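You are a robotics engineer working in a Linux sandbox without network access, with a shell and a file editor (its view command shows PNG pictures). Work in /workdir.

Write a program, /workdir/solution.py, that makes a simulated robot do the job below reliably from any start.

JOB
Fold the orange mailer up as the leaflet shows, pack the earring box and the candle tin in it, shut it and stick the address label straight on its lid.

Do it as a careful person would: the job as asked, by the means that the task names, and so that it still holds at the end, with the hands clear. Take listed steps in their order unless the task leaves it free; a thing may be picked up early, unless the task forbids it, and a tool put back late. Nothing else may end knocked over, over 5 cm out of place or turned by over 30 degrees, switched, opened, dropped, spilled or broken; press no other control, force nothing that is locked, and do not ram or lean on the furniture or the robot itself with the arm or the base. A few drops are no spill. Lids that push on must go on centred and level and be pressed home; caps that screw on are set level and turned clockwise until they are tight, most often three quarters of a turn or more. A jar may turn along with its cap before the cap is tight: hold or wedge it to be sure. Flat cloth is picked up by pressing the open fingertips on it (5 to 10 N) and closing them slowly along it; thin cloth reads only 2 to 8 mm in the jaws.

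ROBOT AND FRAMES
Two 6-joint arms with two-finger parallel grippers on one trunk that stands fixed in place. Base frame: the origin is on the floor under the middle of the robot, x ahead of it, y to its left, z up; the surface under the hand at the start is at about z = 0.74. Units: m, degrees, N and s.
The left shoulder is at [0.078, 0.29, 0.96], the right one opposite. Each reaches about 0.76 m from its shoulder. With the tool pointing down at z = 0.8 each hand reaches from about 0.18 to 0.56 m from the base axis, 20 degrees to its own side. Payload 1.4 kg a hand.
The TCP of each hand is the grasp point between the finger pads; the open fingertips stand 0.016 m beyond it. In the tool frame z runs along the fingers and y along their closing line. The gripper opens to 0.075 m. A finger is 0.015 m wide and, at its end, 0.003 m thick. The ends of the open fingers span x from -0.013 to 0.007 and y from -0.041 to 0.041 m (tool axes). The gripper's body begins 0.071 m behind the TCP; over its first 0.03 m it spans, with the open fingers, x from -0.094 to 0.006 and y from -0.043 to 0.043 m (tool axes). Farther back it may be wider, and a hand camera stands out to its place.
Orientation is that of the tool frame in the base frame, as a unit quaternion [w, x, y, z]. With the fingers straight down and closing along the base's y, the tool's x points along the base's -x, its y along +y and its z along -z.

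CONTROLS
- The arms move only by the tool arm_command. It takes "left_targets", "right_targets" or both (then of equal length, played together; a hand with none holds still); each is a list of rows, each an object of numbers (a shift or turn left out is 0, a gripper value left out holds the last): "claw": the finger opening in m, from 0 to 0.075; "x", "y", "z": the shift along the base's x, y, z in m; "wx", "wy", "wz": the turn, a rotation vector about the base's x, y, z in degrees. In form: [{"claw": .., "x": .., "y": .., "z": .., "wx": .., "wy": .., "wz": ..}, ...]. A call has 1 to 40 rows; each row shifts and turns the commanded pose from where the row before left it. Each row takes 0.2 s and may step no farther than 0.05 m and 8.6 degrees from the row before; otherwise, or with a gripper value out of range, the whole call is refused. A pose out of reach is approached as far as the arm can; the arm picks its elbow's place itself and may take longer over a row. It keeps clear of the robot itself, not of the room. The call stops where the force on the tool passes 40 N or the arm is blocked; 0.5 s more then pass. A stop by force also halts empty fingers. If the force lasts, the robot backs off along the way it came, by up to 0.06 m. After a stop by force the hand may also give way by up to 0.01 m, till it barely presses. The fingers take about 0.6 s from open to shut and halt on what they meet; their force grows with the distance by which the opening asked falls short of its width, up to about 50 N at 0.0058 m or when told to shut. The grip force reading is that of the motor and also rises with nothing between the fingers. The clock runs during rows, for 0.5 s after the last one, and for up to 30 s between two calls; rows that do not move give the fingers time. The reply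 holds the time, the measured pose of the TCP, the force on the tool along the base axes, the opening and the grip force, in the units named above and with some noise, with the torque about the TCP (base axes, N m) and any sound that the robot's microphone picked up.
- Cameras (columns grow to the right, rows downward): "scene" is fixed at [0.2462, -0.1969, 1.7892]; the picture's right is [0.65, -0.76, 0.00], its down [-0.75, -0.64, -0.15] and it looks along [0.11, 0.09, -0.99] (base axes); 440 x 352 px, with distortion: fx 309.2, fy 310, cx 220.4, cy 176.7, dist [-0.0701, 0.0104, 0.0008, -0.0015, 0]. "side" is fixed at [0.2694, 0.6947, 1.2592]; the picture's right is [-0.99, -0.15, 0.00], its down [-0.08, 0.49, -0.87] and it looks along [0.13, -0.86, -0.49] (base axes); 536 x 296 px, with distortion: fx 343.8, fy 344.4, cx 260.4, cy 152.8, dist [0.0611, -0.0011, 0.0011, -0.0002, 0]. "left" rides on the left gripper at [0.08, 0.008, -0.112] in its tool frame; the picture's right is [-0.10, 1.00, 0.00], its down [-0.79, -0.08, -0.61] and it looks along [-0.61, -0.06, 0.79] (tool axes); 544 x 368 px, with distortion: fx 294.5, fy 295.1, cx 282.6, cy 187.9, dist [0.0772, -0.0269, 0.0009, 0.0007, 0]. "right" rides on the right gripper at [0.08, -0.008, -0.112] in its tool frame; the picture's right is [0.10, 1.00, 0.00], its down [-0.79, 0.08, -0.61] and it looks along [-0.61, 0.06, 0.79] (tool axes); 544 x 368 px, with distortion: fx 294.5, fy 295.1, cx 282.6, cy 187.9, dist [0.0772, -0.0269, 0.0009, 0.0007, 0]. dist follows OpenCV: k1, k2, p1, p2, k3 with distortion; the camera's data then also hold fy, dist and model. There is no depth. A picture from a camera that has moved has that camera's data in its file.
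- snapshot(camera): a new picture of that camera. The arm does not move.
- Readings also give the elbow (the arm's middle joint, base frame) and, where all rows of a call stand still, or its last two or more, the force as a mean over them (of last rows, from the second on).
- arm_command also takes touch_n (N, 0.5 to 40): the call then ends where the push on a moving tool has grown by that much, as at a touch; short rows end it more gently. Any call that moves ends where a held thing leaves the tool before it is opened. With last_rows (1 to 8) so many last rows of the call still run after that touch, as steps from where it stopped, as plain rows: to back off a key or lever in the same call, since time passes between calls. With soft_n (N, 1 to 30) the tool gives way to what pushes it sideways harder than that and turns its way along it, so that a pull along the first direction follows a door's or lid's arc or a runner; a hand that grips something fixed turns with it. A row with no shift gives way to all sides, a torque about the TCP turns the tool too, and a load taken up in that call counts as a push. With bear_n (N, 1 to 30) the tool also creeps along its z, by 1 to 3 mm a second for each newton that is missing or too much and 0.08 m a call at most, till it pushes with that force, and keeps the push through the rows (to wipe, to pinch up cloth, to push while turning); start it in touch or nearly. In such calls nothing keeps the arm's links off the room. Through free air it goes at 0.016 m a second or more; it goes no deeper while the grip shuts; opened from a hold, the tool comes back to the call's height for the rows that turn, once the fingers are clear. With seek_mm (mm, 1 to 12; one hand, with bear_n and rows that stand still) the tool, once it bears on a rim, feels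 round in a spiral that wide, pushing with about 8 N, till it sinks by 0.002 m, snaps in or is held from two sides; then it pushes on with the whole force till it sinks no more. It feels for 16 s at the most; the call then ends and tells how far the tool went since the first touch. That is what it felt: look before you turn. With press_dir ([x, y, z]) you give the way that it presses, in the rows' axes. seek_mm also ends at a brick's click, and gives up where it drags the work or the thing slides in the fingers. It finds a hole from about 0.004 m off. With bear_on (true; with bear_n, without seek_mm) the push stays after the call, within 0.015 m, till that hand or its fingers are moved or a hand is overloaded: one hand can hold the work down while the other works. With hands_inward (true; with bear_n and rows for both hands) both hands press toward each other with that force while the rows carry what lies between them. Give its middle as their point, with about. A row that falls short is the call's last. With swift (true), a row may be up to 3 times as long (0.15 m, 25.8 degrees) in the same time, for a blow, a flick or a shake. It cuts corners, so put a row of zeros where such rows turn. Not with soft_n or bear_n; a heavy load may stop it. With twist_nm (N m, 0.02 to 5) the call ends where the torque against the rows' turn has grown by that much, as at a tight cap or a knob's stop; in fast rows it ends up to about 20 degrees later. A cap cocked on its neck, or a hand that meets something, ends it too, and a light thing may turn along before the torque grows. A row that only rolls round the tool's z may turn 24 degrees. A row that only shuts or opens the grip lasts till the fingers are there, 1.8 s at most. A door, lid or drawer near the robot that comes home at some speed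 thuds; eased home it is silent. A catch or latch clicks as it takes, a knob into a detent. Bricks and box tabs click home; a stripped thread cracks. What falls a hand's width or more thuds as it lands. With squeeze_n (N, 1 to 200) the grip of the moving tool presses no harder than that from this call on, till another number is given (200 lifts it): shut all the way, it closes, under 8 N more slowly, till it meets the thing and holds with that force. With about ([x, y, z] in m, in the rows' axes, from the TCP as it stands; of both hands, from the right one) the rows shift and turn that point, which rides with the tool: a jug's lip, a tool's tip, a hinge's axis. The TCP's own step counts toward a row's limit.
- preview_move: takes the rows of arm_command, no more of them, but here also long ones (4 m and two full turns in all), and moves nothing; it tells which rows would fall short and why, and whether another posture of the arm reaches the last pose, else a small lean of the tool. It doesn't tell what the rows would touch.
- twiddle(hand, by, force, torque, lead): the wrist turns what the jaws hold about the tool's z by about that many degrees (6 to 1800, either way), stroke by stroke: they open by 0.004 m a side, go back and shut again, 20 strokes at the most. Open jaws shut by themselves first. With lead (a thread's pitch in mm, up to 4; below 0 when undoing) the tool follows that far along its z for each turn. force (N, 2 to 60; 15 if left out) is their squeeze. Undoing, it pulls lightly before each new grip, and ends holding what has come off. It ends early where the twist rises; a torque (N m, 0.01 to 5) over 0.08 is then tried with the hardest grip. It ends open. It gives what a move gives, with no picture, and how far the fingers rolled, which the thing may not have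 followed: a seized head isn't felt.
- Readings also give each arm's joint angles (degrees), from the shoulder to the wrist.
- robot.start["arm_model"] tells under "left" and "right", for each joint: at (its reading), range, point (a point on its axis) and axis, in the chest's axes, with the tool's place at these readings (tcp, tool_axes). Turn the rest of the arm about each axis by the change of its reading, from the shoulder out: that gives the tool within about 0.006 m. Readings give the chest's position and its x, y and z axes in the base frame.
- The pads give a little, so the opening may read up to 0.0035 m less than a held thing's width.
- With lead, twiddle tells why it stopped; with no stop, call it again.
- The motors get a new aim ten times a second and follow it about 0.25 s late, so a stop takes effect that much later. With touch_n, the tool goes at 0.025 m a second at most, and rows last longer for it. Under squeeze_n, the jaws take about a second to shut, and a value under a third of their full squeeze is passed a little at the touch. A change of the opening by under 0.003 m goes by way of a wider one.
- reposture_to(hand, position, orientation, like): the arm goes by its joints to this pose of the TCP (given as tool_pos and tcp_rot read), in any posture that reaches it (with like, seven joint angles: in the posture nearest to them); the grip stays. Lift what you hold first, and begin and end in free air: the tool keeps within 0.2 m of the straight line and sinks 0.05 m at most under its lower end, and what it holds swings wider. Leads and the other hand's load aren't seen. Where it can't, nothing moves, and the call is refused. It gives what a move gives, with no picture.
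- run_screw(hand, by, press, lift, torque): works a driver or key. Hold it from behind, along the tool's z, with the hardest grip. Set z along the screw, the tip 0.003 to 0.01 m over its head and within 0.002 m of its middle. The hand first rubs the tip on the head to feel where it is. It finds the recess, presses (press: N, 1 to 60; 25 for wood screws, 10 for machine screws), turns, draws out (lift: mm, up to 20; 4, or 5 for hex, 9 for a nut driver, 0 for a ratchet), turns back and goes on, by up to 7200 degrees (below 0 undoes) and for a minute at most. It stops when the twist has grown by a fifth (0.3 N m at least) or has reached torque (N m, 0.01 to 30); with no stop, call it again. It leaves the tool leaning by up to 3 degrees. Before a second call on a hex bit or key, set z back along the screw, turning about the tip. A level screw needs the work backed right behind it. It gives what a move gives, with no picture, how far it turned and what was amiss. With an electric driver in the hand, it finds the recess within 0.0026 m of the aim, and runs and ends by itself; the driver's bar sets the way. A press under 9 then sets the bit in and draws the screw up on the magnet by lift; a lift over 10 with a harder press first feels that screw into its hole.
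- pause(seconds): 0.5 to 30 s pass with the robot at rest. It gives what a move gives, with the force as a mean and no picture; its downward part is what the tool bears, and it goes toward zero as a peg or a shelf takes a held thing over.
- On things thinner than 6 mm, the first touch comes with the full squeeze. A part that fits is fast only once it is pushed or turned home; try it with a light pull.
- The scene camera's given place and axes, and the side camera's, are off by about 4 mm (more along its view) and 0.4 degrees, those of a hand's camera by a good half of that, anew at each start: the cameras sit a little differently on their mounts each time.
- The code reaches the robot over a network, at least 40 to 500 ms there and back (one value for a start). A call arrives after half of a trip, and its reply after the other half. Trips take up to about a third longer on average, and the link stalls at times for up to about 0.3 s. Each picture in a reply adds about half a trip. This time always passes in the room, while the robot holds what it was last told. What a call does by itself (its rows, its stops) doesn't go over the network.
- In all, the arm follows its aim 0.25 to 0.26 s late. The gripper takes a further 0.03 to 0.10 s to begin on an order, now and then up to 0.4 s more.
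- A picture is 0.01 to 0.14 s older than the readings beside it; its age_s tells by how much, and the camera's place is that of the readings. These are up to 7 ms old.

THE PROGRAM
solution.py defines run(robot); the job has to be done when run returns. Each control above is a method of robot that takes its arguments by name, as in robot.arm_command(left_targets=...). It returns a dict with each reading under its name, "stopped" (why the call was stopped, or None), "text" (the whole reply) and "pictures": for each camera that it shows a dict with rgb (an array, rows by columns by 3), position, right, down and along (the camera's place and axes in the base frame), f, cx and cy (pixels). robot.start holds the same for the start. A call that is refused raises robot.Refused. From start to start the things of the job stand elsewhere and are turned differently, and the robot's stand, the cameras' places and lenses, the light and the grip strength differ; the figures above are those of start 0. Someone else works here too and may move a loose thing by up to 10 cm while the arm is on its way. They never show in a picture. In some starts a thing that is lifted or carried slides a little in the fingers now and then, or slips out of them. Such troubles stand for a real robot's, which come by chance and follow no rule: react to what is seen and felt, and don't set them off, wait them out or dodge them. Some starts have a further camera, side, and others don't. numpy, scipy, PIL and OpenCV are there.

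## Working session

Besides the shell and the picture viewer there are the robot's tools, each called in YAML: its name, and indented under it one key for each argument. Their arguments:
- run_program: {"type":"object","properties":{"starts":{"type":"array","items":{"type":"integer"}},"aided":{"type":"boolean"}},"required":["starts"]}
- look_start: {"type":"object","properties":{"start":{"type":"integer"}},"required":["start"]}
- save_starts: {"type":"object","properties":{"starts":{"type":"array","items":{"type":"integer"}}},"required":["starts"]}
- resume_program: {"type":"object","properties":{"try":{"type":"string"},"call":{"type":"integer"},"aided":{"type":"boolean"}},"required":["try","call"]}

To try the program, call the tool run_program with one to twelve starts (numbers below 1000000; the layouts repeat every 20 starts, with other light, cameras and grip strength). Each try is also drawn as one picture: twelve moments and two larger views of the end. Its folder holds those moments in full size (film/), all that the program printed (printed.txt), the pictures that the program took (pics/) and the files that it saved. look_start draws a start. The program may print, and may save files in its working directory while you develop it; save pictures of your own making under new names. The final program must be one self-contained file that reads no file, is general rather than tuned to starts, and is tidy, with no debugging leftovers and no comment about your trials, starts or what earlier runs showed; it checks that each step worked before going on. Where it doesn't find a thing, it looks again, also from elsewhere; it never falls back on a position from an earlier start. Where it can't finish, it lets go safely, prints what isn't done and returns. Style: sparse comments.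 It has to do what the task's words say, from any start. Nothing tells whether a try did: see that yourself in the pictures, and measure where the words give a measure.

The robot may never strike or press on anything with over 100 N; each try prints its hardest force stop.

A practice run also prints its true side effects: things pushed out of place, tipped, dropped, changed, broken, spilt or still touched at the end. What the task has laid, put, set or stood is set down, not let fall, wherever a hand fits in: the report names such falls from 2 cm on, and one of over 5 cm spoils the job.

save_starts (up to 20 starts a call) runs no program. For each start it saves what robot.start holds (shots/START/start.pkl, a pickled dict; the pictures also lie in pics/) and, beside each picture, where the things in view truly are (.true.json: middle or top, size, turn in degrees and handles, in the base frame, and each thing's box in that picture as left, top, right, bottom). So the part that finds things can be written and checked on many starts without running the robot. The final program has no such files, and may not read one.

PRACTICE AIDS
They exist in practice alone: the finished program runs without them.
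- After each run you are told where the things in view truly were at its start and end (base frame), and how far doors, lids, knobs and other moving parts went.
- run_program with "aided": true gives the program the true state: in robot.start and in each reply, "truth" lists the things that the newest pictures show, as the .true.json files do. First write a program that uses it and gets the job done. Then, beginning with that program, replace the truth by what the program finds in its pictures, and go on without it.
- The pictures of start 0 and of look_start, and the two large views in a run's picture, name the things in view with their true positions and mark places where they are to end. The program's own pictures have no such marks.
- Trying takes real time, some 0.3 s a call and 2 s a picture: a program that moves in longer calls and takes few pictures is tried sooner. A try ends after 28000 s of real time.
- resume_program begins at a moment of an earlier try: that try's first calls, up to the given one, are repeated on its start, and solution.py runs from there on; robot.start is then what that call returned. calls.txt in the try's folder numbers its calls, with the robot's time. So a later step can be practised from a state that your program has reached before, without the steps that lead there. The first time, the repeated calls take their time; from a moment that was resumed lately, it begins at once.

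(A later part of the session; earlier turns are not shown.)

```bash
cd /workdir; for r in 027 028 029 040 051 052; do echo "=== $r"; cat runs/${r}_*/solution.py; done; cat /tmp/t.py; cat dev/c11.py; cat dev/run1.py; cat dev/tools.py
```

```text
=== 027
import sys; sys.path.insert(0,'/workdir/dev')
from lab3 import *
def run(robot):
    L=Lab(robot,'021',10)
    try:
        a=L.arms['right']; X=30; T=lambda r: tilt(-90,0,r); B=T(6); C=T(29)
        L.mv(left=[(N,N,N,N,(0,-4,-27),60)])
        def arc(an,r,R,along,F,v,o=48):
            y,z=polar(r,an); f=polar(along,-an)+polar(F*min(1,an/15),90-an)
            return ((X,51.5-y,z-3*(an<12)),R,o,-1,(0,*f),v)
        L.mv(right=[((X,-125,8),B,72,-1,N,150),((X,-120,8),)],hold=2)
        L.mv(right=[((X,-120,-3),N,N,N,N,30),(N,N,N,N,(0,0,-3)),((X,-108,-3),N,N,N,(0,0,-3),40),(N,N,N,N,(0,4,-3),60)],tag='edge')
        L.mv(right=[arc(0.5,159,B,5,2.5,40,72)]+[arc(k,159,T(6-k/6),12,2.5,60,72) for k in (2,5,10,15,20,30,40,48)],tag=48)
        if L.ang('back wall')<20: return
        L.mv(right=[arc(46,159,B,0,0,150),arc(35,185,B,0,0,150),arc(12,185,C,0,0,150)],tag='rest')
        L.mv(right=[arc(15,142,C,0,0,100)]+[arc(k,140,C,np.interp(k,(25,60),(2,0)),2.7,100) for k in range(25,96,10)],tag=95)
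        for top in (100,110,120):
            L.mv(right=[arc(k,140,C,0,2.7,100) for k in range(top-10,top+1,10)],tag=top)
            L.mv(right=[arc(k,140,C,0,0,120) for k in range(top-10,top-45,-10)],tag='rest')
        L.see('right','side','left')
        L.mv(left=[((-20,98,3),N,N,N,N,100),((-20,140,60),N,N,N,N,150),((-20,230,130),tilt(-90,0,-10))],tag='off')
        L.see('right','side','left')
    finally: L.save()
=== 028
import sys; sys.path.insert(0,'/workdir/dev')
from lab3 import *
def run(robot):
    L=Lab(robot,'027',14)
    try:
        a=L.arms['right']; X=30; T=lambda r: tilt(-90,0,r); B=T(6); C=T(33)
        def arc(an,r,R,along,F,v,o=48):
            y,z=polar(r,an); f=polar(along,-an)+polar(F*min(1,an/15),90-an)
            return ((X,51.5-y,z),R,o,-1,(0,*f),v)
        L.mv(right=[((X,-70,110),B,60,-1,N,200),((X,-130,60),C),((X,-125,5),C,N,N,N,100),((X,-86,7),C,N,N,(0,4,1),60)],tag='under')
        L.mv(right=[arc(k,139,C,np.interp(k,(15,60),(3,0)),2.7,100) for k in range(15,96,10)],tag=95)
        for top in (100,110,120):
            L.mv(right=[arc(k,139,C,0,2.7,100) for k in range(top-10,top+1,10)],tag=top)
            L.mv(right=[arc(k,139,C,0,0,120) for k in range(top-10,top-45,-10)],tag='rest')
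        L.see('right','side','left')
        L.mv(left=[((-20,98,3),N,N,N,N,100),((-20,140,60),N,N,N,N,150),((-20,230,130),tilt(-90,0,-10))],tag='off')
        L.see('right','side','left')
    finally: L.save()
=== 029
import sys; sys.path.insert(0,'/workdir/dev')
from lab3 import *
def run(robot):
    L=Lab(robot,'028',26)
    try:
        a=L.arms['right']; X=20; T=lambda r: tilt(-90,0,r); C=T(40)
        L.mv(right=[((30,-40,120),N,N,N,N,100)]); L.see('side','right','left')
        def frame():
            m=L.truth['orange mailer back wall']['centre']; yaw=L.truth['orange mailer']['yaw']
            c=np.array(m[:2])-(rz(yaw)@[0,0.0804,0])[:2]; L.setup(*c,yaw)
        frame()
        def arc(an,F,v,r=135):
            y,z=polar(r,an); f=polar(F,90-an)
            return ((X,51.5-y,z+2),C,2,0,(0,*f),v)
        L.mv(left=[((0,245,20),T(-25),2,0,N,150),((0,245,3),N,N,N,N,30),(N,N,N,N,(0,0,-15),60)],right=[arc(45,0,150)])
        for top,wait in ((119,0),(119,15),(135,0),(150,0),(165,0),(178,0),(178,15)):
            L.mv(right=[arc(k,2,150) for k in np.linspace(60,top-8,6)]+[arc(top,2.5,80)],tag=top)
            if wait: L.pause(wait); print(L.state())
            L.mv(right=[arc(k,0,200) for k in np.linspace(top-10,45,6)],tag='rest')
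        L.pause(20); L.see('side')
    finally: L.save()
=== 040
import sys; sys.path.insert(0,'/workdir/dev')
from stages import *
def run(robot):
    L=Lab(robot,'029',39); s=1
    try:
        X=20; T=lambda r: tilt(-90,0,r); C=T(40); G=rz(-18)@T(90)
        def arc(an,F,v,r=135):
            y,z=polar(r,an); return ((X,51.5-y,z+2),C,2,0,(0,*polar(F,90-an)),v)
        L.pause(30); print(L.state())
        L.mv(right=[arc(k,0,200) for k in np.linspace(140,55,6)],tag='rest'); L.see('side','right')
        backframe(L); a0=L.ang('back wall'); f0=L.ang('front wall')
        if L.dry(): a0=85
        def g(a,f,d=14,o=0,F=(0,0),v=100,X=32):
            p,R=on('front',{'front':f},tipped(a),(X,-51.5-d,1.5),G)
            return (p,R,o,0,(0,*F),v)
        L.mv(left=[((0,245,3),N,N,N,N,100),((0,260,60),N,N,N,N,150),((-20,300,160),T(0))],right=[((32,-40,150),tilt(-90,15,20),40,0,N,150),g(a0,f0,68,40,v=150),g(a0,f0,14,40,v=80)],settle='right',tag='over')
        L.mv(right=[g(a0,f0)],hold=3,tag='pinch')
        for a,b in ((70,72),(55,62),(35,68),(15,88),(0,106)):
            F=polar(3.6*(a<60),-90-a)+polar(4*(20<a<60),-a)+[0,-3*(a==0)]
            L.mv(right=[g(a,b-a,F=F,v=70)],tag=(a,b-a))
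        L.pause(4)
        L.mv(right=[g(0,70,F=(0,-1))],tag='back'); L.mv(right=[g(0,70,o=50)],hold=3); L.mv(right=[g(0,70,100,o=50)],tag='up')
        L.track('side','right')
        if L.dry(): L.assume={'back':80,'front':64}; L.known['orange mailer front wall']['now']=64; L.setup(0.385,-0.017,-24)
        L.go(right=((90,-300,150),tilt(-20,15),2,0))
        H0=tilt(-90,10,0); pinch_front(L,s,H0); slide(L,s,0.385,0.034,-90,H0)
        both(L,s,other=[((-50,-54,17),N,24)],hold=3); both(L,s,other=[((-50,-54,16),H)]); both(L,s,other=[((-50,-52.5,16),N,0)],hold=3); press(L,s); L.track('side','left','right')
        ears(L,s); lid_up(L,s); L.track('side','right'); roll(L,s)
        L.see('side','right'); L.pause(2)
        both(L,s,work=[((80,-5,22),N,30)],hold=2,tag='open')
        both(L,s,work=[((80,-25,85),N,N,N,N,100)],tag='up'); L.see('side','right')
    finally: L.save()
=== 051
import sys; sys.path.insert(0,'/workdir/dev')
from stages import *
from d6 import flat
def lab(L,*c):
    T=L.see(*c); t=T.get('address label'); print('   label',t and {k:v for k,v in t.items() if k not in('name','box')})
def run(robot):
    L=Lab(robot,'050',336)
    try:
        L.track('side'); box=(*L.o[:2],np.degrees(np.arctan2(L.M[1,0],L.M[0,0])))
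        L.go(left=((-130,-20,170),tilt(-60,20,0),2,0))
        L.setup(0.388,-0.325,-88); L.assume={}; L.obstacles=lambda:TRUNK+[(np.eye(3),np.array([0.423,-0.323,0.778]),np.array([0.075,0.06,0.04])),(np.eye(3),np.array([0.39,0,0.77]),np.array([0.06,0.09,0.035]))]
        L.go(right=((0,-20,150),tilt(0,0,0),20,0)); lab(L,'right')
        G=flat(90,48,-1)
        L.go(right=((0,-65,110),G,20,0)); L.mv(right=[((0,-50,76),N,N,N,N,80)],settle=True,tag='near'); lab(L,'right')
        L.mv(right=[((0,-26,74),N,N,N,N,40)],settle=True,tag='in'); lab(L,'right')
        L.mv(right=[((0,-26,74),N,0)],hold=4,tag='shut'); lab(L,'right')
        L.mv(right=[((0,-45,80),N,0,N,N,30)],tag='pull'); lab(L,'right')
        L.mv(right=[((0,-70,100),N,0,N,N,30)],tag='pull'); lab(L,'right')
        L.mv(right=[((0,-70,150),N,0,N,N,50)],tag='pull'); lab(L,'right','left','side')
    finally:
        L.__dict__.pop('obstacles',0); L.save()
=== 052
import sys; sys.path.insert(0,'/workdir/dev')
from stages import *
from d6 import flat
def lab(L,*c):
    T=L.see(*c); t=T.get('address label')
    if t: print('   label',(L.M.T@(np.array(t['centre'])-L.o)*1000).round(),t['yaw'],t['tilt'],t['foot_top_z'])
def run(robot):
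    L=Lab(robot,'051',361)
    try:
        L.setup(0.389,0.007,-79)
        for a in L.arms.values(): a.bias*=0
        G=flat(90,48,-1); far=np.array([39,60]); x=10
        P=tilt(-100,38,0)
        L.go(left=((-75,25,110),P,2,0))
        tip=lambda a,r=64:(x,*(far+polar(r,180-a)))
        L.mv(right=[((330,0,170),G,0,0,N,120),((x,-5,150),),(np.add(tip(48),(0,0,10)),N,N,N,N,60)],settle=True,tag='over',carrying=True); lab(L,'left')
        L.mv(right=[(tip(46,63),N,N,N,N,20)],tag='touch'); lab(L,'left')
        L.mv(right=[(tip(a,62),N,N,N,N,30) for a in (36,26)],tag='26'); lab(L,'left')
        L.mv(right=[(tip(a,63),N,N,N,N,30) for a in (16,6)],tag='6'); lab(L,'left')
        L.mv(left=[((x-5,27,75),N,N,N,N,80),((x-5,27,60),N,N,N,N,30),(N,N,N,N,(0,0,-6),40)],hold=2,tag='press'); lab(L,'left')
        L.mv(right=[(tip(6,63),N,0.0+12)],hold=3,tag='open'); lab(L,'left')
        L.mv(right=[((x,-42,66),N,N,N,N,20)],tag='back'); lab(L,'left')
        L.mv(right=[((x,-70,72),N,N,N,N,40),((x+40,-80,120),N,N,N,N,100)],tag='off'); lab(L,'left')
        L.mv(left=[((x-5,27,62),N,N,N,N,60),((-40,10,100),N,N,N,N,100)],tag='off'); lab(L,'left')
    finally: L.save()
import sys,os,pickle; os.makedirs('/tmp/x_start17',exist_ok=True); os.chdir('/tmp/x_start17')
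g={}; exec(open('/workdir/solution.py').read(),g)
import numpy as np
from hands import *
d=pickle.load(open('/workdir/shots/17/start.pkl','rb'))
class M:
    start=d
    def __init__(s): s.P={h:[*Arm(h,d).seen,75] for h in HANDS}; s.t=0
    def reply(s):
        r={'stopped':None,'text':''}
        for h,(p,R,c) in s.P.items():
            x,y,z,w=Rotation.from_matrix(R).as_quat(); r.update({h+'_tool_pos':(p+TABLE)/1000,h+'_tcp_rot':[w,x,y,z],h+'_opening':c/1000})
        return r
    def arm_command(s,**k):
        for h in HANDS:
            for r in k.get(h+'_targets',()):
                p,R,c=s.P[h]; s.P[h]=[p+1000*np.array([r['x'],r['y'],r['z']]),turn([r['wx'],r['wy'],r['wz']])@R,r['claw']*1000]; s.t+=.2
        return s.reply()
    def pause(s,seconds): return s.reply()
    def snapshot(s,camera):
        pic=dict(d['pictures'][camera])
        if camera!='scene':
            a=Arm(camera,s.reply()); p,R=a.seen; Rc=R@a.lens[1]; pic.update(position=(p+R@a.lens[0]+TABLE)/1000,right=Rc[:,0],down=Rc[:,1],along=Rc[:,2])
            v=View(pic,*a.camera(a.q,0),[],(1,1)); im=np.full(pic['rgb'].shape,200,np.uint8); im[v.cover(shape(posed(FLAT,(376,-10,-97))))>0]=(220,120,50); pic['rgb']=im
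        return {'text':'','pictures':{camera:pic}}
m=M(); g['run'](m); print(m.t)
import sys,pickle,glob; sys.path.insert(0,'/workdir/src')
from hands import *; import tools
ims=[]
for s in range(10):
    J=pickle.load(open(f'/workdir/runs/055_start{s}/job.pkl','rb')); V=[v for a,v in pickle.load(open(f'/workdir/runs/055_start{s}/views.pkl','rb'))]
    V=[v for v in V[1:] if v.slack[0]==5]+V[-2:] if V[1].slack[0]==5 else [V[0]]
    if len(V)==1: V[0].p,V[0].R=J['scene']
    R=Room(V[:1],V[1:],J["state"],J["things"]); v=V[0]; uv=v.project(GRID); print(s,len(V),R.front,R.right)
    im=np.stack([v.at(v.rgb[...,k],uv,0) for k in range(3)],-1).astype(np.uint8); b=R.bare; im[b]=im[b]*[.85,1,.85]
    im[R.low==0]=im[R.low==0]*[.5,.5,.7]+[0,0,70]; im[R.tall<=0]=im[R.tall<=0]*[.7,.5,.5]+[70,0,0]; im[int((R.front-60)/3)]=(0,255,0); im[:,int((R.right+750)/3)]=(0,255,0)
    im=np.ascontiguousarray(im[::-1,::-1][20:,30:-30]); cv2.putText(im,str(s),(4,16),0,0.6,(0,0,255),2); ims.append(im)
tools.montage(ims,4,'/workdir/v/a.png',0.9)
import sys; sys.path.insert(0,'/workdir/src'); sys.path.insert(0,'/workdir/dev')
from hands import *
import pickle,time,re,os,tools,traceback
np.set_printoptions(suppress=True,precision=1,linewidth=200)
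def run(robot):
    J=Hands(robot); s=int(re.search(r'start(\d+)',os.getcwd()).group(1))%20; T=tools.truth(s); V=[]; view=J.view
    def v(*a): V.append((a,view(*a))); return V[-1][1]
    J.view=v
    try: J.survey()
    except Exception: traceback.print_exc(file=sys.stdout)
    del J.view; J.robot=None; J.text=''
    pickle.dump(J.__dict__,open('job.pkl','wb')); pickle.dump([v for v in V if v[0][0]=='scene' or len(v[0])==1],open('views.pkl','wb'))
    e=lambda p,n:p-[*np.array(T[n]['centre'][:2])*1000,T[n]['yaw']]
    print(len(V),'views cpu %.0f'%time.process_time(),e(pose_of(J.state),'orange mailer'),*[e(p,n) for n,p in J.things.items()],J.room.front,J.room.right)
import numpy as np, cv2, json, pickle, glob
from PIL import Image
def loadpic(path):
    c=json.load(open(path.replace('.png','.json')))
    for k in ('position','right','down','along','dist'): c[k]=np.array(c[k],float)
    c['rgb']=np.array(Image.open(path).convert('RGB'))
    return c
def project(c,P):
    P=np.asarray(P,float); d=P-c['position']
    z=d@c['along']; x=d@c['right']/z; y=d@c['down']/z
    k1,k2,p1,p2,k3=c['dist']; r2=x*x+y*y
    g=1+r2*(k1+r2*(k2+r2*k3))
    u=x*g+2*p1*x*y+p2*(r2+2*x*x); v=y*g+p1*(r2+2*y*y)+2*p2*x*y
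    bad=(z<0.01)|(r2>2.0)
    return np.stack([np.where(bad,-1e3,u*c['f']+c['cx']),np.where(bad,-1e3,v*c['fy']+c['cy'])],-1)
def topview(c,z=0.742,x0=0.1,x1=0.95,y0=-0.6,y1=0.6,res=0.001):
    xs=np.arange(x1,x0,-res); ys=np.arange(y1,y0,-res)
    X,Y=np.meshgrid(xs,ys,indexing='ij')
    uv=project(c,np.stack([X,Y,np.full_like(X,z)],-1)).astype(np.float32)
    return cv2.remap(c['rgb'],uv[...,0],uv[...,1],cv2.INTER_CUBIC)
def truth(s):
    T={}
    for f in glob.glob(f'/workdir/shots/{s}/pics/*.true.json'):
        for t in json.load(open(f))['things']: T[t['name']]=t
    return T
def montage(ims,cols,path,scale=1.0):
    ims=[cv2.resize(i,None,fx=scale,fy=scale,interpolation=cv2.INTER_CUBIC if scale>1 else cv2.INTER_AREA) if scale!=1 else i for i in ims]
    h=max(i.shape[0] for i in ims); w=max(i.shape[1] for i in ims)
    M=np.zeros((h*((len(ims)+cols-1)//cols),w*cols,3),np.uint8)
    for k,i in enumerate(ims):
        M[(k//cols)*h:(k//cols)*h+i.shape[0],(k%cols)*w:(k%cols)*w+i.shape[1]]=i
    Image.fromarray(M).save(path)
```

```bash
cd /workdir; for r in 027 028 029 040 ; do echo "=== $r"; cut -c1-170 runs/${r}_*/printed.txt | head -70; done
```

```text
=== 027
13 edge r cmd [  30 -108   -3] at [  30.4 -109.9   -3.5] F [ 1 -3  1] op 72.0 | [0 0 2] y+0 t0 
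14 48 r cmd [ 30 -55 118] at [ 39.1 -12.6 106.4] F [-1 -3  0] op 71.9 | [0 0 8] y+0 t7 bw=6
=== 028
15 under r cmd [ 30 -86   7] at [ 31.2 -86.9   9.2] F [-1 -4  1] op 59.8 | [ 0  1 14] y+0 t14 bw=14
16 95 r cmd [ 30  64 138] at [ 30.1  64.6 139.3] F [-1 -4 -1] op 48.3 | [ 0 56 53] y+1 t95 bw=94 fw=4 li=2
17 100 r cmd [ 30  76 137] at [ 30.9  76.9 139.5] F [-2 -4 -1] op 48.1 | [ 0 60 52] y+1 t100 bw=99 fw=4 li=2
18 rest r cmd [ 30 -18 120] at [ 30.9 -18.8 119.6] F [2 3 0] op 48.1 | [ 0 26 47] y+1 t60 bw=60 fw=2 li=2
19 110 r cmd [ 30  99 131] at [ 29.7  99.3 130.7] F [-2 -4  0] op 48.1 | [-1 69 50] y+1 t110 bw=109 fw=2 li=2
20 rest r cmd [ 30   4 131] at [ 30.9   1.4 130.6] F [1 3 0] op 48.1 | [ 0 34 50] y+1 t70 bw=69 fw=2 li=2
21 120 r cmd [ 30 121 120] at [ 30.8 118.2 117.7] F [-2 -4  0] op 48.1 | [ 0 77 47] y+1 t119 bw=119 fw=2 li=2
22 rest r cmd [ 30  27 137] at [ 30.7  26.1 135.2] F [2 2 1] op 48.1 | [ 0 42 52] y+1 t80 bw=80 fw=2 li=2
   25 SEE | [ 0 42 52] y+1 t80 bw=80 fw=2 li=2
26 off l cmd [-20 230 130] at [-19.7 234.1 124.9] F [3 1 0] op 2.0 | [ 0 59 51] y+3 t70 bw=69 fw=2
   29 SEE | [ 0 59 51] y+3 t70 bw=69 fw=2
=== 029
   30 SEE | [ 1 47 45] y+3 t57 bw=56 fw=1
32 119 r cmd [ 20 117 120] at [ 21.7 117.4 121.2] F [-2 -5 -1] op 2.6 | [ 0 77 52] y+0 t120 bw=115 fw=1 li=6
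33 rest r cmd [ 20 -44  97] at [ 21.8 -43.5  98. ] F [ 2  2 -1] op 2.6 | [ 0 24 46] y+0 t58 bw=58 fw=1
34 119 r cmd [ 20 117 120] at [ 21.4 116.5 121.1] F [-1 -4  1] op 2.6 | [-1 77 51] y+0 t120 bw=115 fw=1 li=5
| [ 0 77 52] y+0 t120 bw=115 fw=1 li=5
36 rest r cmd [ 20 -44  97] at [ 22.8 -44.9  96.7] F [ 1  2 -1] op 2.6 | [-1 28 48] y+0 t63 bw=63 fw=1
37 135 r cmd [ 20 147  97] at [ 20.8 148.8  97.6] F [-3 -5  1] op 2.6 | [ 0 88 42] y+0 t136 bw=132 fw=1 li=5
38 rest r cmd [ 20 -44  97] at [ 21.  -44.7 100.3] F [2 2 0] op 2.6 | [ 0 31 50] y+0 t68 bw=67 fw=1
39 150 r cmd [ 20 168  69] at [ 20.4 172.6  76.8] F [-4 -6  3] op 2.7 | [ 0 98 40] y+0 t152 bw=138 fw=4 li=14 rbe=-3
40 rest r cmd [ 20 -44  97] at [ 22.1 -45.1  99.6] F [ 2  1 -1] op 2.7 | [ 0 36 51] y+0 t73 bw=73 fw=2
41 165 r cmd [ 20 182  37] at [ 21.7 190.9  52.2] F [ 0 -1  2] op 2.6 | [  0 111  40] y+0 t171 bw=139 fw=4 li=32 rbe=-5
42 rest r cmd [ 20 -44  97] at [ 20.6 -45.1  98.9] F [0 2 0] op 3.0 | [ 0 51 64] y+0 t89 bw=78 fw=2 li=11
43 178 r cmd [ 20 186   7] at [ 20.8 195.8  17.9] F [-1 -2  4] op 2.7 | [  0 127  36] y+0 t164 bw=139 li=58 rbe=-5
44 rest r cmd [ 20 -44  97] at [ 21.8 -45.  101. ] F [1 1 0] op 2.7 | [ 0 73 74] y+0 t108 bw=84 fw=1 li=24 rbe=-1
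45 178 r cmd [ 20 186   7] at [ 21.6 192.6  19. ] F [-2 -5  5] op 2.9 | [  0 130  36] y+0 t162 bw=137 fw=-2 li=61 rbe=-3
| [  0 130  36] y+0 t162 bw=137 fw=-2 li=61 rbe=-4
47 rest r cmd [ 20 -44  97] at [ 20.4 -45.1  96. ] F [2 2 0] op 2.8 | [ 0 86 78] y+0 t120 bw=87 li=33 rbe=-1
   49 SEE | [ 0 86 78] y+0 t120 bw=87 li=33 rbe=-1
=== 040
| [ 0 99 40] y+0 t154 bw=139 fw=4 li=14 rbe=-6
41 rest r cmd [ 20 -26 113] at [ 22.1 -25.3 111.8] F [ 3  2 -1] op 2.9 | [ 0 44 53] y+0 t82 bw=82 fw=2
   43 SEE | [ 0 44 53] y+0 t82 bw=82 fw=2
47 over l cmd [-20 300 160] at [-18.6 302.3 156.5] F [2 1 0] op 2.1 
47 over r cmd [ 32  35 117] at [ 31.   35.5 120. ] F [ 0 -1  0] op 40.0 | [ 0 43 53] y+0 t82 bw=82 fw=2
48 pinch r cmd [ 32  35 117] at [ 30.6  35.7 120.2] F [1 2 0] op 2.2 | [ 0 45 53] y+0 t82 bw=82 fw=1
49 (70, 2) r cmd [ 32  12 112] at [ 31.7  12.8 115. ] F [3 4 0] op 2.2 | [-1 35 51] y+1 t71 bw=71
50 (55, 7) r cmd [ 32 -14  98] at [ 31.  -20.8  97.4] F [1 0 5] op 2.2 | [ 0 20 43] y+1 t53 bw=71 fw=9
51 (35, 33) r cmd [ 32 -38  74] at [ 31.2 -35.3  74.6] F [-1  0  3] op 2.2 | [ 0 16 32] y+0 t36 bw=71 fw=30
52 (15, 73) r cmd [ 32 -48  42] at [ 30.  -47.3  41.7] F [ 0 -3  2] op 2.2 | [ 1  5 14] y+1 t14 bw=71 fw=72 row=1
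53 (0, 106) r cmd [ 32 -48  15] at [ 28.6 -45.6  15.6] F [-2 -3  4] op 2.2 | [1 4 2] y+0 t0 bw=71 fw=104
55 back r cmd [ 32 -56  15] at [ 31.6 -56.4  15.5] F [0 2 0] op 2.2 | [1 3 2] y+1 t0 bw=71 fw=69
57 up r cmd [ 32 -86  95] at [ 31.1 -86.1  98. ] F [ 0  0 -2] op 50.0 | [1 3 1] y+1 t0 bw=71 fw=59
   59 SEE | [1 3 1] y+1 t0 bw=71 fw=59
66 pinch l cmd [-50 -52  16] at [-50.5 -54.3  16.6] F [ 3 -3  0] op 2.0 | [ 0 -3  2] y+0 t0 bw=72 fw=89
   74 SEE | [-1  4  1] y+0 t0 bw=73 fw=89
78 45 r cmd [110  32  12] at [105.9  26.5  12.7] F [ 1  4 -2] op 2.3 | [ 0 -1  2] y+0 t0 fw=89 rbe=56
79 90 r cmd [87 16 12] at [80.3 14.8 17.4] F [ 2  0 -1] op 2.3 | [ 0 -1  1] y+0 t0 bw=80 fw=89 rbe=100
80 125 r cmd [66 19 12] at [60.  26.8 20.8] F [2 2 0] op 2.3 | [0 0 1] y+0 t0 bw=72 fw=89 rbe=133
81 155 r cmd [51 30 12] at [50.4 39.9 20.3] F [ 3 -2  2] op 2.3 | [0 0 1] y+0 t0 bw=65 fw=89 rbe=156
83 rest r cmd [112 -67  12] at [111.4 -67.2  13.4] F [ 1 -1  1] op 2.7 | [0 0 1] y+0 t0 bw=66 fw=89 rbe=89
84 45 r cmd [110 -32  12] at [105.  -33.   16.4] F [ 2 -4  0] op 2.2 | [-1  1  1] y+1 t0 bw=66 fw=89 rbe=89 rfe=52
85 90 r cmd [ 87 -16  12] at [ 81.7 -15.   17. ] F [ 2 -3  1] op 2.4 | [-1  1  1] y+1 t0 bw=66 fw=89 rbe=89 rfe=98
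86 125 r cmd [ 66 -19  12] at [ 61.5 -23.4  15.1] F [ 2 -1  1] op 2.4 | [-1  1  1] y+1 t0 bw=66 fw=89 rbe=89 rfe=134
87 155 r cmd [ 51 -30  12] at [ 51.1 -37.   13.6] F [3 1 0] op 2.4 | [-1  1  1] y+0 t0 bw=66 fw=89 rbe=89 rfe=163
89 rest r cmd [145 -15  35] at [145.  -15.6  35.8] F [-1 -1 -1] op 2.4 | [-1  1  1] y+0 t0 bw=66 fw=89 rbe=89 rfe=94
90 lid r cmd [110  56 100] at [110.9  54.2  97.8] F [1 4 0] op 2.4 | [-1  1  1] y+1 t0 bw=67 fw=89 rbe=89 rfe=94
91 off r cmd [165  80  95] at [164.2  81.9 101.4] F [-1 -2  0] op 2.4 | [-1  1  1] y+1 t0 bw=67 fw=89 rbe=89 rfe=94
   93 SEE | [-1  1  1] y+1 t0 bw=67 fw=89 rbe=89 rfe=94
95 raised l cmd [-50 -52  44] at [-48.8 -49.   45.7] F [ 0  0 -1] op 2.3 
95 raised r cmd [216 -30   3] at [214.3 -29.7   4.3] F [0 1 0] op 2.4 | [ 0  2 16] y+0 t16 bw=67 fw=72 rfe=94
96 under r cmd [204 -30   2] at [201.1 -28.9   3.9] F [ 3 -2  1] op 2.5 | [-4  2 16] y+0 t15 bw=67 fw=74 rfe=94 row=2
97 down l cmd [-50 -52  17] at [-55.1 -53.7  16.2] F [-1 -2 16] op 2.3 
97 down r cmd [199 -30  17] at [195.1 -28.8  19.6] F [ 4  1 -1] op 2.2 | [-6  1  2] y+1 t0 bw=67 fw=90 rfe=94 riw=7 row=8 rwt=8
98 38 r cmd [175 -30  60] at [171.  -28.2  63.4] F [ 3  1 -1] op 2.2 | [-6  1  1] y+1 t0 bw=67 fw=90 rfe=94 riw=12 row=27 rwt=13
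99 70 r cmd [107  -5 103] at [ 99.6  -7.1 106.5] F [-1  3 -1] op 20.6 | [-6  1  2] y+1 t0 fw=90 rbe=89 rfe=94 riw=6 row=74 rwt=7
100 90 r cmd [ 67  -5 103] at [ 58.7  -8.2 105.5] F [ 3 -2  2] op 56.4 | [-6  1  1] y+1 t0 fw=90 rbe=90 rfe=94 riw=12 row=91 rwt=14
101 90,65 r cmd [45 -5 85] at [42.3 -8.2 83.3] F [ 3 -2  2] op 56.5 | [-6  1  1] y+1 t0 fw=90 rbe=93 rfe=94 riw=14 row=90 rwt=48
102 90,95 r cmd [38 -5 64] at [37.3 -8.8 62.2] F [1 2 4] op 56.4 | [-6  1  1] y+1 t0 bw=67 fw=90 rbe=96 rfe=94 riw=29 row=90 rwt=65
103 90,115 r cmd [38 -5 48] at [36.8 -6.3 48.5] F [0 0 4] op 56.4 | [-6  1  1] y+1 t0 bw=67 fw=90 rbe=95 rfe=94 riw=49 row=89 rwt=67
104 down r cmd [43 -5 30] at [37.7 -7.2 30.7] F [1 0 3] op 50.3 | [-6  1  1] y+1 t0 bw=67 fw=90 rbe=88 rfe=94 riw=74 row=88 rwt=63
105 sq38 r cmd [62 -5 24] at [59.2 -6.1 24. ] F [-1  1  2] op 38.3 | [-6  1  1] y+1 t0 bw=67 fw=90 rbe=88 rfe=94 riw=85 row=88 rwt=59
  ! 106 stopped in row 3 (right hand): the held thing left the tool; the commanded pose is now the measured one []
  ! 107 stopped in row 1 (right hand): the held thing left the tool; the commanded pose is now the measured one []
107 sq26 r cmd [68 -5 22] at [65.4 -3.9 23.2] F [ 2 -1  0] op 25.1 | [-6  2  2] y+1 t0 bw=67 fw=90 rbe=89 rfe=92 riw=106 row=89 rwt=52
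108 sq16 r cmd [73 -5 22] at [67.8 -3.4 22.9] F [1 1 0] op 18.3 | [-6  2  1] y+1 t0 bw=67 fw=90 rbe=89 rfe=91 riw=115 row=90 rwt=51
109 sq7 r cmd [78 -5 22] at [71.7 -3.6 22.5] F [0 1 0] op 9.9 | [-6  2  2] y+1 t0 bw=67 fw=90 rbe=90 rfe=90 riw=124 row=90 rwt=52
   111 SEE | [-6  2  2] y+1 t0 bw=67 fw=90 rbe=90 rfe=90 riw=124 row=90 rwt=53
113 open r cmd [80 -5 22] at [67.  -0.9 26.9] F [-4  2 -1] op 29.8 | [-6  2  1] y+1 t0 bw=66 fw=90 rbe=89 rfe=91 riw=112 row=89 rwt=40
114 up r cmd [ 80 -25  85] at [ 79.9 -25.6  85.4] F [ 1  0 -1] op 29.7 | [-6  2  2] y+1 t0 bw=66 fw=90 rbe=86 rfe=91 riw=70 row=52 rwt=34
   116 SEE | [-6  2  2] y+1 t0 bw=66 fw=90 rbe=86 rfe=91 riw=70 row=52 rwt=34
```

```bash
cd /workdir; for r in 020 021 026; do echo "=== $r"; cat runs/${r}_*/solution.py; cut -c1-170 runs/${r}_*/printed.txt | head -30; done; for r in 044 045 046 047 048 049 050; do echo "=== $r"; sed -n '4,$p' runs/${r}_*/solution.py; done
```

```text
=== 020
import sys; sys.path.insert(0,'/workdir/dev')
from lab3 import *
def run(robot):
    L=Lab(robot,'015',6)
    try:
        L.track('side','right'); a=L.arms['right']
        A=tilt(-110,15,-35)
        def rd():
            p=L.M.T@(a.tip(-1)-L.o)*1000; f=L.M.T@a.force
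            return '(%.1f %.1f|%.1f %.1f|%.1f %.1f)'%(*p[1:],*f[1:],L.ang('front wall'),L.ang('back wall'))
        for roll,F in ((8,8),(5,10),(14,8)):
            B=tilt(-90,0,roll)
            L.mv(left=[((-40,-20,15),A,2,0,N,150)],right=[((45,-120,30),B,60,-1,N,150),((45,-120,10),)])
            L.mv(left=[((-40,-20,3),N,N,N,N,30),(N,N,N,N,(0,0,-20),60)],right=[((45,-120,-3),N,N,N,N,30),(N,N,N,N,(0,0,-2))])
            L.mv(right=[((45,-108,-3),N,N,N,(0,0,-2),40),(N,N,N,N,(0,F,-2),80)],hold=2); out=[rd()]
            for z in range(-1,22,2):
                L.mv(right=[((45,-108,z),N,N,N,(0,F,0),30)],hold=2); out.append(rd())
                if (L.M.T@(a.tip(-1)-L.o))[1]>-0.098: break
            L.mv(right=[(N,N,N,N,N,150),((45,-125,25),)],left=[((-40,-20,3),),((-40,-20,15),)])
            print(roll,F,*out,'rest',L.state()); L.track()
        B=tilt(-90,0,8)
        L.mv(left=[((-10,85,15),A,2,0,N,150)],right=[((25,-120,30),B,50,-1,N,150),((25,-120,10),)])
        L.mv(left=[((-10,85,3),N,N,N,N,30),(N,N,N,N,(0,0,-20),60)],right=[((25,-120,-3),N,N,N,N,30),(N,N,N,N,(0,0,-2))])
        L.mv(right=[((25,-108,-3),N,N,N,(0,0,-2),40),(N,N,N,N,(0,7,-2),80)],hold=2); print(rd())
        for an in (3,6,10,15,20,30,40,50,60):
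            y,z=polar(158,an); fy,fz=polar(7,-an)
            L.mv(right=[((25,51.5-y,z),N,N,N,(0,fy,fz),50)],hold=2); print(an,rd(),L.truth['orange mailer']['tilt'])
            if an>5 and L.ang('back wall')<2: break
        L.see('right','side')
    finally: L.save()
   8 SEE | [-18  16   2] y-27 t0 
8 8 (-110.3 -3.5|-7.7 1.0|0.1 0.0) (-109.6 -1.8|-6.3 -2.3|1.0 0.0) (-109.6 1.2|-5.8 -2.2|3.8 0.0) (-109.3 2.2|-6.4 -3.0|5.0 0.0) (-109.0 3.6|-6.4 -3.0|5.9 0.0) (-70.8 18.
5 10 (-108.8 -3.1|-8.9 0.7|0.7 0.0) (-106.9 -0.8|-5.6 -2.0|2.0 0.1) (-105.9 1.4|-6.3 -2.5|3.5 0.1) (-105.3 3.1|-7.2 -2.6|5.0 0.1) (-104.9 5.2|-6.6 -3.1|6.9 0.1) (-61.5 20
14 8 (-109.4 -2.4|-7.1 0.9|0.2 0.0) (-108.6 -0.4|-4.9 -2.3|1.3 0.0) (-74.0 15.2|-0.8 -0.9|0.9 0.0) rest | [0 1 2] y+0 t0 
(-109.6 -3.3|-7.4 0.4|0.8 -0.0)
3 (-108.6 9.4|-5.0 -1.9|0.9 4.3) 4
6 (-108.1 16.7|-6.5 -1.9|1.9 6.4) 6
10 (-106.5 27.3|-5.4 -1.7|3.3 9.5) 10
15 (-104.2 38.6|-4.8 -1.9|4.7 13.0) 13
20 (-100.3 51.3|-4.4 -1.6|5.7 17.3) 18
30 (-89.7 75.4|-4.6 -1.3|5.8 26.6) 27
40 (-75.1 96.8|-6.1 0.6|5.8 36.1) 37
50 (-59.1 112.9|-6.5 1.0|5.7 44.3) 45
60 (-39.5 126.9|-5.7 1.5|5.5 53.5) 54
   46 SEE | [-1 22 44] y+0 t54 bw=54 fw=6
=== 021
import sys; sys.path.insert(0,'/workdir/dev')
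from lab3 import *
def run(robot):
    L=Lab(robot,'015',6)
    try:
        L.track('side','right'); a=L.arms['right']
        A=tilt(-90,0,-48); X=30
        def arc(an,F=2.7,along=None,v=70):
            y,z=polar(np.interp(an,(50,85),(158,138)),an); f=polar(np.interp(an,(0,40,70),(7,6,0)) if along is None else along,-an)+polar(F*min(1,an/15),90-an)
            return ((X,51.5-y,z),tilt(-90,0,np.interp(an,(70,120),(8,28))),45,-1,(0,*f),v)
        B=tilt(-90,0,8)
        L.mv(left=[((-20,98,40),A,2,0,N,150),((-20,98,12),)],right=[((X,-120,30),B,45,-1,N,150),((X,-120,10),)])
        L.mv(left=[((-20,98,3),N,N,N,N,30),(N,N,N,N,(0,0,-20),60)],right=[((X,-120,-3),N,N,N,N,30),(N,N,N,N,(0,0,-2))],tag='down')
        L.mv(right=[((X,-108,-3),N,N,N,(0,0,-2),40),(N,N,N,N,(0,7,-2),80)],hold=1,tag='edge')
        L.mv(right=[arc(k,v=50) for k in (3,6,10,15,20,30)],tag=30)
        L.mv(right=[arc(k) for k in (40,50,60,70,80,90)],tag=90)
        for top in (100,110,120):
            L.mv(right=[arc(k) for k in range(top-20,top+1,10)],tag=top)
            L.mv(right=[arc(k,0,0,100) for k in range(top-10,top-45,-10)],tag='rest')
        L.see('right','side','left')
        L.mv(left=[((-20,98,3),N,N,N,N,100),((-20,140,60),N,N,N,N,150),((-20,230,130),tilt(-90,0,-10))],tag='off')
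        L.see('right','side','left')
    finally: L.save()
   8 SEE | [-18  16   2] y-27 t0 
10 down l cmd [-20  98   3] at [-15.9  99.1   3.8] F [-2  0 19] op 0.7 
10 down r cmd [  30 -120   -3] at [  29.  -120.7   -3.9] F [-1  0  3] op 44.6 | [0 0 2] y+0 t0 
11 edge r cmd [  30 -108   -3] at [  30.3 -109.    -3.4] F [-1 -7 -1] op 45.0 | [0 0 2] y+0 t0 
12 30 r cmd [ 30 -85  79] at [ 40.7 -55.3  86.5] F [ 0  0 -2] op 44.7 | [0 0 2] y+0 t0 
13 90 r cmd [ 30  51 138] at [ 31.9  63.8 142.6] F [0 0 1] op 44.7 | [0 0 2] y+0 t0 
14 100 r cmd [ 30  75 136] at [ 31.6  86.4 140.5] F [-2 -4  0] op 44.7 | [0 0 2] y+0 t0 
15 rest r cmd [ 30 -25 132] at [ 31.1 -23.6 132.2] F [2 4 0] op 44.7 | [0 0 2] y+0 t0 
16 110 r cmd [ 30  99 130] at [ 31.6 105.3 134.5] F [-1 -3  0] op 44.7 | [0 0 2] y+0 t0 
17 rest r cmd [ 30   1 138] at [ 31.5   0.9 138.5] F [2 4 0] op 44.7 | [0 0 2] y+0 t0 
18 120 r cmd [ 30 120 120] at [ 32.6 126.2 122.1] F [1 1 2] op 44.7 | [0 0 2] y+0 t0 
19 rest r cmd [ 30  27 139] at [ 30.5  26.  139. ] F [2 5 1] op 44.7 | [0 0 2] y+0 t0 
   22 SEE | [0 0 2] y+0 t0 
23 off l cmd [-20 230 130] at [-19.  234.1 125.7] F [ 1 -1 -2] op 2.0 | [0 0 2] y+0 t0 
   26 SEE | [0 0 2] y+0 t0 
=== 026
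import sys; sys.path.insert(0,'/workdir/dev')
from lab3 import *
def run(robot):
    L=Lab(robot,'021',10)
    try:
        a=L.arms['right']; X=30
        L.mv(left=[(N,N,N,N,(0,-4,-27),60)])
        def rd():
            p=L.M.T@(a.tip(-1)-L.o)*1000; f=L.M.T@a.force; b,fr=L.ang('back wall'),L.ang('front wall')
            e=polar(103,b)+polar(58,b+fr)
            return '(y%.1f z%.1f|F%.0f %.0f|f%.1f b%.1f|d%.1f)'%(*p[1:],*f[1:],fr,b,e[1]-p[2])
        T=lambda r: tilt(-90,0,r)
        for flat,r,F1,F2,v in ((1,8,4,12,60),(1,8,4,15,60),(1,4,4,12,60),(1,14,4,12,60),(1,8,6,12,25),(0,8,3,10,60),(0,8,3,10,60),(0,14,3,10,60)):
            B=T(r)
            def arc(an,F,v):
                y,z=polar(159,an); f=polar(F,-an)+polar(2.5*min(1,an/15),90-an)
                return ((X,51.5-y,z-3),B,50,-1,(0,*f),v)
            if flat: L.mv(right=[((X,-85,12),B,2,0,N,150),((X,-85,0),N,N,N,N,40),(N,N,N,N,(0,0,-3)),((X,-85,15),N,N,N,N,150),((X,-120,15),N,50,-1),((X,-120,8),)])
            else: L.mv(right=[((X,-120,8),B,50,-1,N,150),((X,-120,-3),N,N,N,N,30),(N,N,N,N,(0,0,-3)),((X,-108,-3),N,N,N,(0,0,-3),40),(N,N,N,N,(0,8,-3),80),((X,-108,12),N,N,N,(0,8,0.6),50),((X,-108,5),N,N,N,(0,8,0.6),50),((X,-122,5),N,N,N,N,150)])
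            L.mv(right=[((X,-120,-3),N,N,N,N,30),(N,N,N,N,(0,0,-3)),((X,-108,-3),N,N,N,(0,0,-3),40),(N,N,N,N,(0,F1,-3),60)]); out=[rd()]
            L.mv(right=[arc(0.5,F1+1,40),arc(2,F2,80),arc(5,F2,v),arc(10,F2,v),arc(15.5,F2,v)]); out.append(rd())
            L.mv(right=[((X,-108,20),N,N,N,(0,5,0),100),((X,-135,20),B)]); 
            print(flat,r,F1,F2,v,*out,L.state()[:14],L.ang('back wall')); L.track()
    finally: L.save()
1 8 4 12 60 (y-110.2 z-3.8|F-4 3|f-0.0 b-0.1|d3.6) (y-101.0 z42.1|F-9 -1|f6.2 b13.3|d0.9) | [1 0 2] y+1  0.1
1 8 4 15 60 (y-110.5 z-3.6|F-2 1|f-0.0 b-0.1|d3.3) (y-99.0 z43.5|F-10 0|f7.4 b13.4|d0.9) | [1 2 2] y+1  0.1
1 4 4 12 60 (y-110.8 z-3.7|F-6 4|f-0.0 b-0.1|d3.4) (y-102.0 z43.1|F-9 -0|f6.5 b13.7|d1.4) | [0 0 2] y+0  -0.0
1 14 4 12 60 (y-111.1 z-3.4|F-5 3|f-0.0 b-0.1|d3.1) (y-73.9 z48.7|F0 -2|f0.1 b0.2|d-48.1) | [ 0 -1  2] y 0.2
1 8 6 12 25 (y-109.4 z-2.9|F-5 2|f-0.0 b-0.0|d2.9) (y-101.4 z41.7|F-6 -2|f6.3 b13.0|d0.7) | [1 0 2] y+0  0.2
0 8 3 10 60 (y-110.6 z-3.3|F-2 0|f0.9 b-0.1|d4.0) (y-102.2 z41.9|F-7 -1|f5.7 b13.7|d1.8) | [0 0 2] y+0  -0.0
0 8 3 10 60 (y-113.0 z-3.8|F-3 3|f0.8 b-0.1|d4.3) (y-102.6 z40.5|F-7 -1|f5.5 b13.2|d1.6) | [0 0 2] y+0  -0.1
0 14 3 10 60 (y-110.8 z-3.8|F-3 3|f0.3 b-0.1|d3.8) (y-102.7 z41.0|F-9 -0|f5.8 b13.1|d1.2) | [0 0 2] y+0  -0.1
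=== 044
    L=Lab(robot,'043',111); s=1; y=-5
    def rep(): print('      ',[L.ang(n) for n in ('right outer wall','right wall top','right inner wall','back wall')],L.log[-1][1]['right_gripper_force'])
    try:
        G=tilt(0,30,1)
        both(L,s,work=[((70,y,36),N,N,0,N,50)],tag='up'); rep()
        for c,z in ((19,34),(15,31),(12,28),(12,20),(12,12),(9,10)):
            both(L,s,work=[((81-c/2,y,z),G,c,0,(0,0,-4),30)],hold=2,tag='sq%d'%c); rep()
        L.see('side','right')
        both(L,s,work=[((76,y,12),G,20,0,N,50)],hold=2,tag='open'); rep()
        both(L,s,work=[((76,y,36),G,20,0,N,50)],tag='up'); rep()
        both(L,s,work=[((78,y,36),G,0,0,N,50)],hold=6,tag='sq',squeeze_n=12); rep()
        for z in (28,20,12): both(L,s,work=[((78,y,z),G,0,0,(0,0,-10),30)],hold=2,tag='slide'); rep()
        L.see('side','right')
        both(L,s,work=[((78,y,14),G,30)],hold=2,tag='open'); rep()
    finally: L.save()
=== 045
    L=Lab(robot,'044',130); s=1
    try:
        both(L,s,work=[((79,-5,18),tilt(0,30,1),30)],squeeze_n=200)
        both(L,s,work=[((80,-35,90),N,N,N,N,120)],tag='up'); let_go(L,s); L.track('side','right','left')
        if L.dry(): L.known['orange mailer front wall']['now']=80
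        goes(L,s,other=((-150,-75,90),tilt(0,0,-20),2,0))
        s=-1; config(-42,24)
        pinch_front(L,s); slide(L,s,0.39,0.01,-90); press(L,s); L.track('side','left')
        ears(L,s); lift_flap(L,s); L.track('side','left'); lid_up2(L,s); L.track('side','left'); roll_over(L,s)
        L.see('side','left')
    finally: L.save()
=== 046
    L=Lab(robot,'045',195); s=-1; config(-42,24)
    try:
        let_go(L,-1); L.go(right=((150,-40,110),tilt(-45,0,0),4,0)); seat(L,-1); L.go(left=((-190,-40,110),tilt(0,0,0),4,0)); seat(L,1)
        L.go(right=((200,-80,130),tilt(0,0,0),2,0)); L.track('side','scene')
        pack(L,'candle tin',27,-90); a=wrap(L.known['earring box']['yaw']-np.degrees(np.arctan2(L.M[1,0],L.M[0,0]))); print(a,L.known['earring box'])
        pack(L,'earring box',-29,(a-90+90)%180-90)
        L.go(left=((-200,-40,130),tilt(0,0,0),2,0)); L.track('side','scene')
        s=1; hold=pinch_lid(L,s); L.track('side','right'); wing(L,s,hold); L.track('side','right'); flap(L,s,hold); let_lid(L,s,hold); L.see('side','left')
    finally: L.save()
=== 047
    L=Lab(robot,'046',213); config(-42,24)
    try:
        L.track('side','scene')
        pack(L,'candle tin',28,-60); L.go(left=((-250,-20,150),tilt(0,0,0),60,0)); L.see('scene','left')
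        a=wrap(L.known['earring box']['yaw']-np.degrees(np.arctan2(L.M[1,0],L.M[0,0]))); print(a,L.known['earring box'])
        pack(L,'earring box',-31,a%180-90)
        L.go(left=((-200,-40,130),tilt(0,0,0),2,0)); L.track('side','scene')
        s=1; pinch_front(L,s); press(L,s); wing(L,s); L.see('side','right')
    finally: L.save()
=== 048
    L=Lab(robot,'047',249); config(-42,24)
    try:
        L.track('side','scene')
        hold=pinch_lid(L,1); L.track('side','right'); wing(L,1,hold); L.track('side','right'); flap(L,1,hold); let_lid(L,1,hold); L.track('side','left')
        if L.dry(): L.assume={'flap':80,'wing+':90}
        pinch_front(L,-1); press(L,-1); wing(L,-1); let_go(L,-1)
        if L.dry(): L.assume={'flap':80,'wing+':90,'wing-':90}
        L.go(right=((170,-80,130),tilt(0,0,0),2,0)); L.track('side','left'); close(L,-1); L.see('side','left')
    finally: L.save()
=== 049
    L=Lab(robot,'048',271); config(-42,24)
    try:
        hold=((-42,53,120),tilt(90,-50,0))
        flap2(L,1,hold); let_lid(L,1,hold); L.track('side','left')
        if L.dry(): L.assume={'flap':80,'wing+':90}
        elif L.ang('tuck flap')<70: return
        pinch_front(L,-1); press(L,-1); wing(L,-1); let_go(L,-1)
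        if L.dry(): L.assume={'flap':80,'wing+':90,'wing-':90}
        L.go(right=((170,-80,130),tilt(0,0,0),2,0)); L.track('side','left'); close(L,-1); L.see('side','left')
    finally: L.save()
=== 050
    L=Lab(robot,'049',290); config(-45,36,30)
    try:
        pinch_front(L,-1); press(L,-1); wing(L,-1); let_go(L,-1)
        if L.dry(): L.assume={'wing+':103,'wing-':103}
        L.go(right=((170,-80,130),tilt(0,0,0),2,0)); L.track('side','left'); close(L,-1); L.see('side','left')
    finally: L.save()
```

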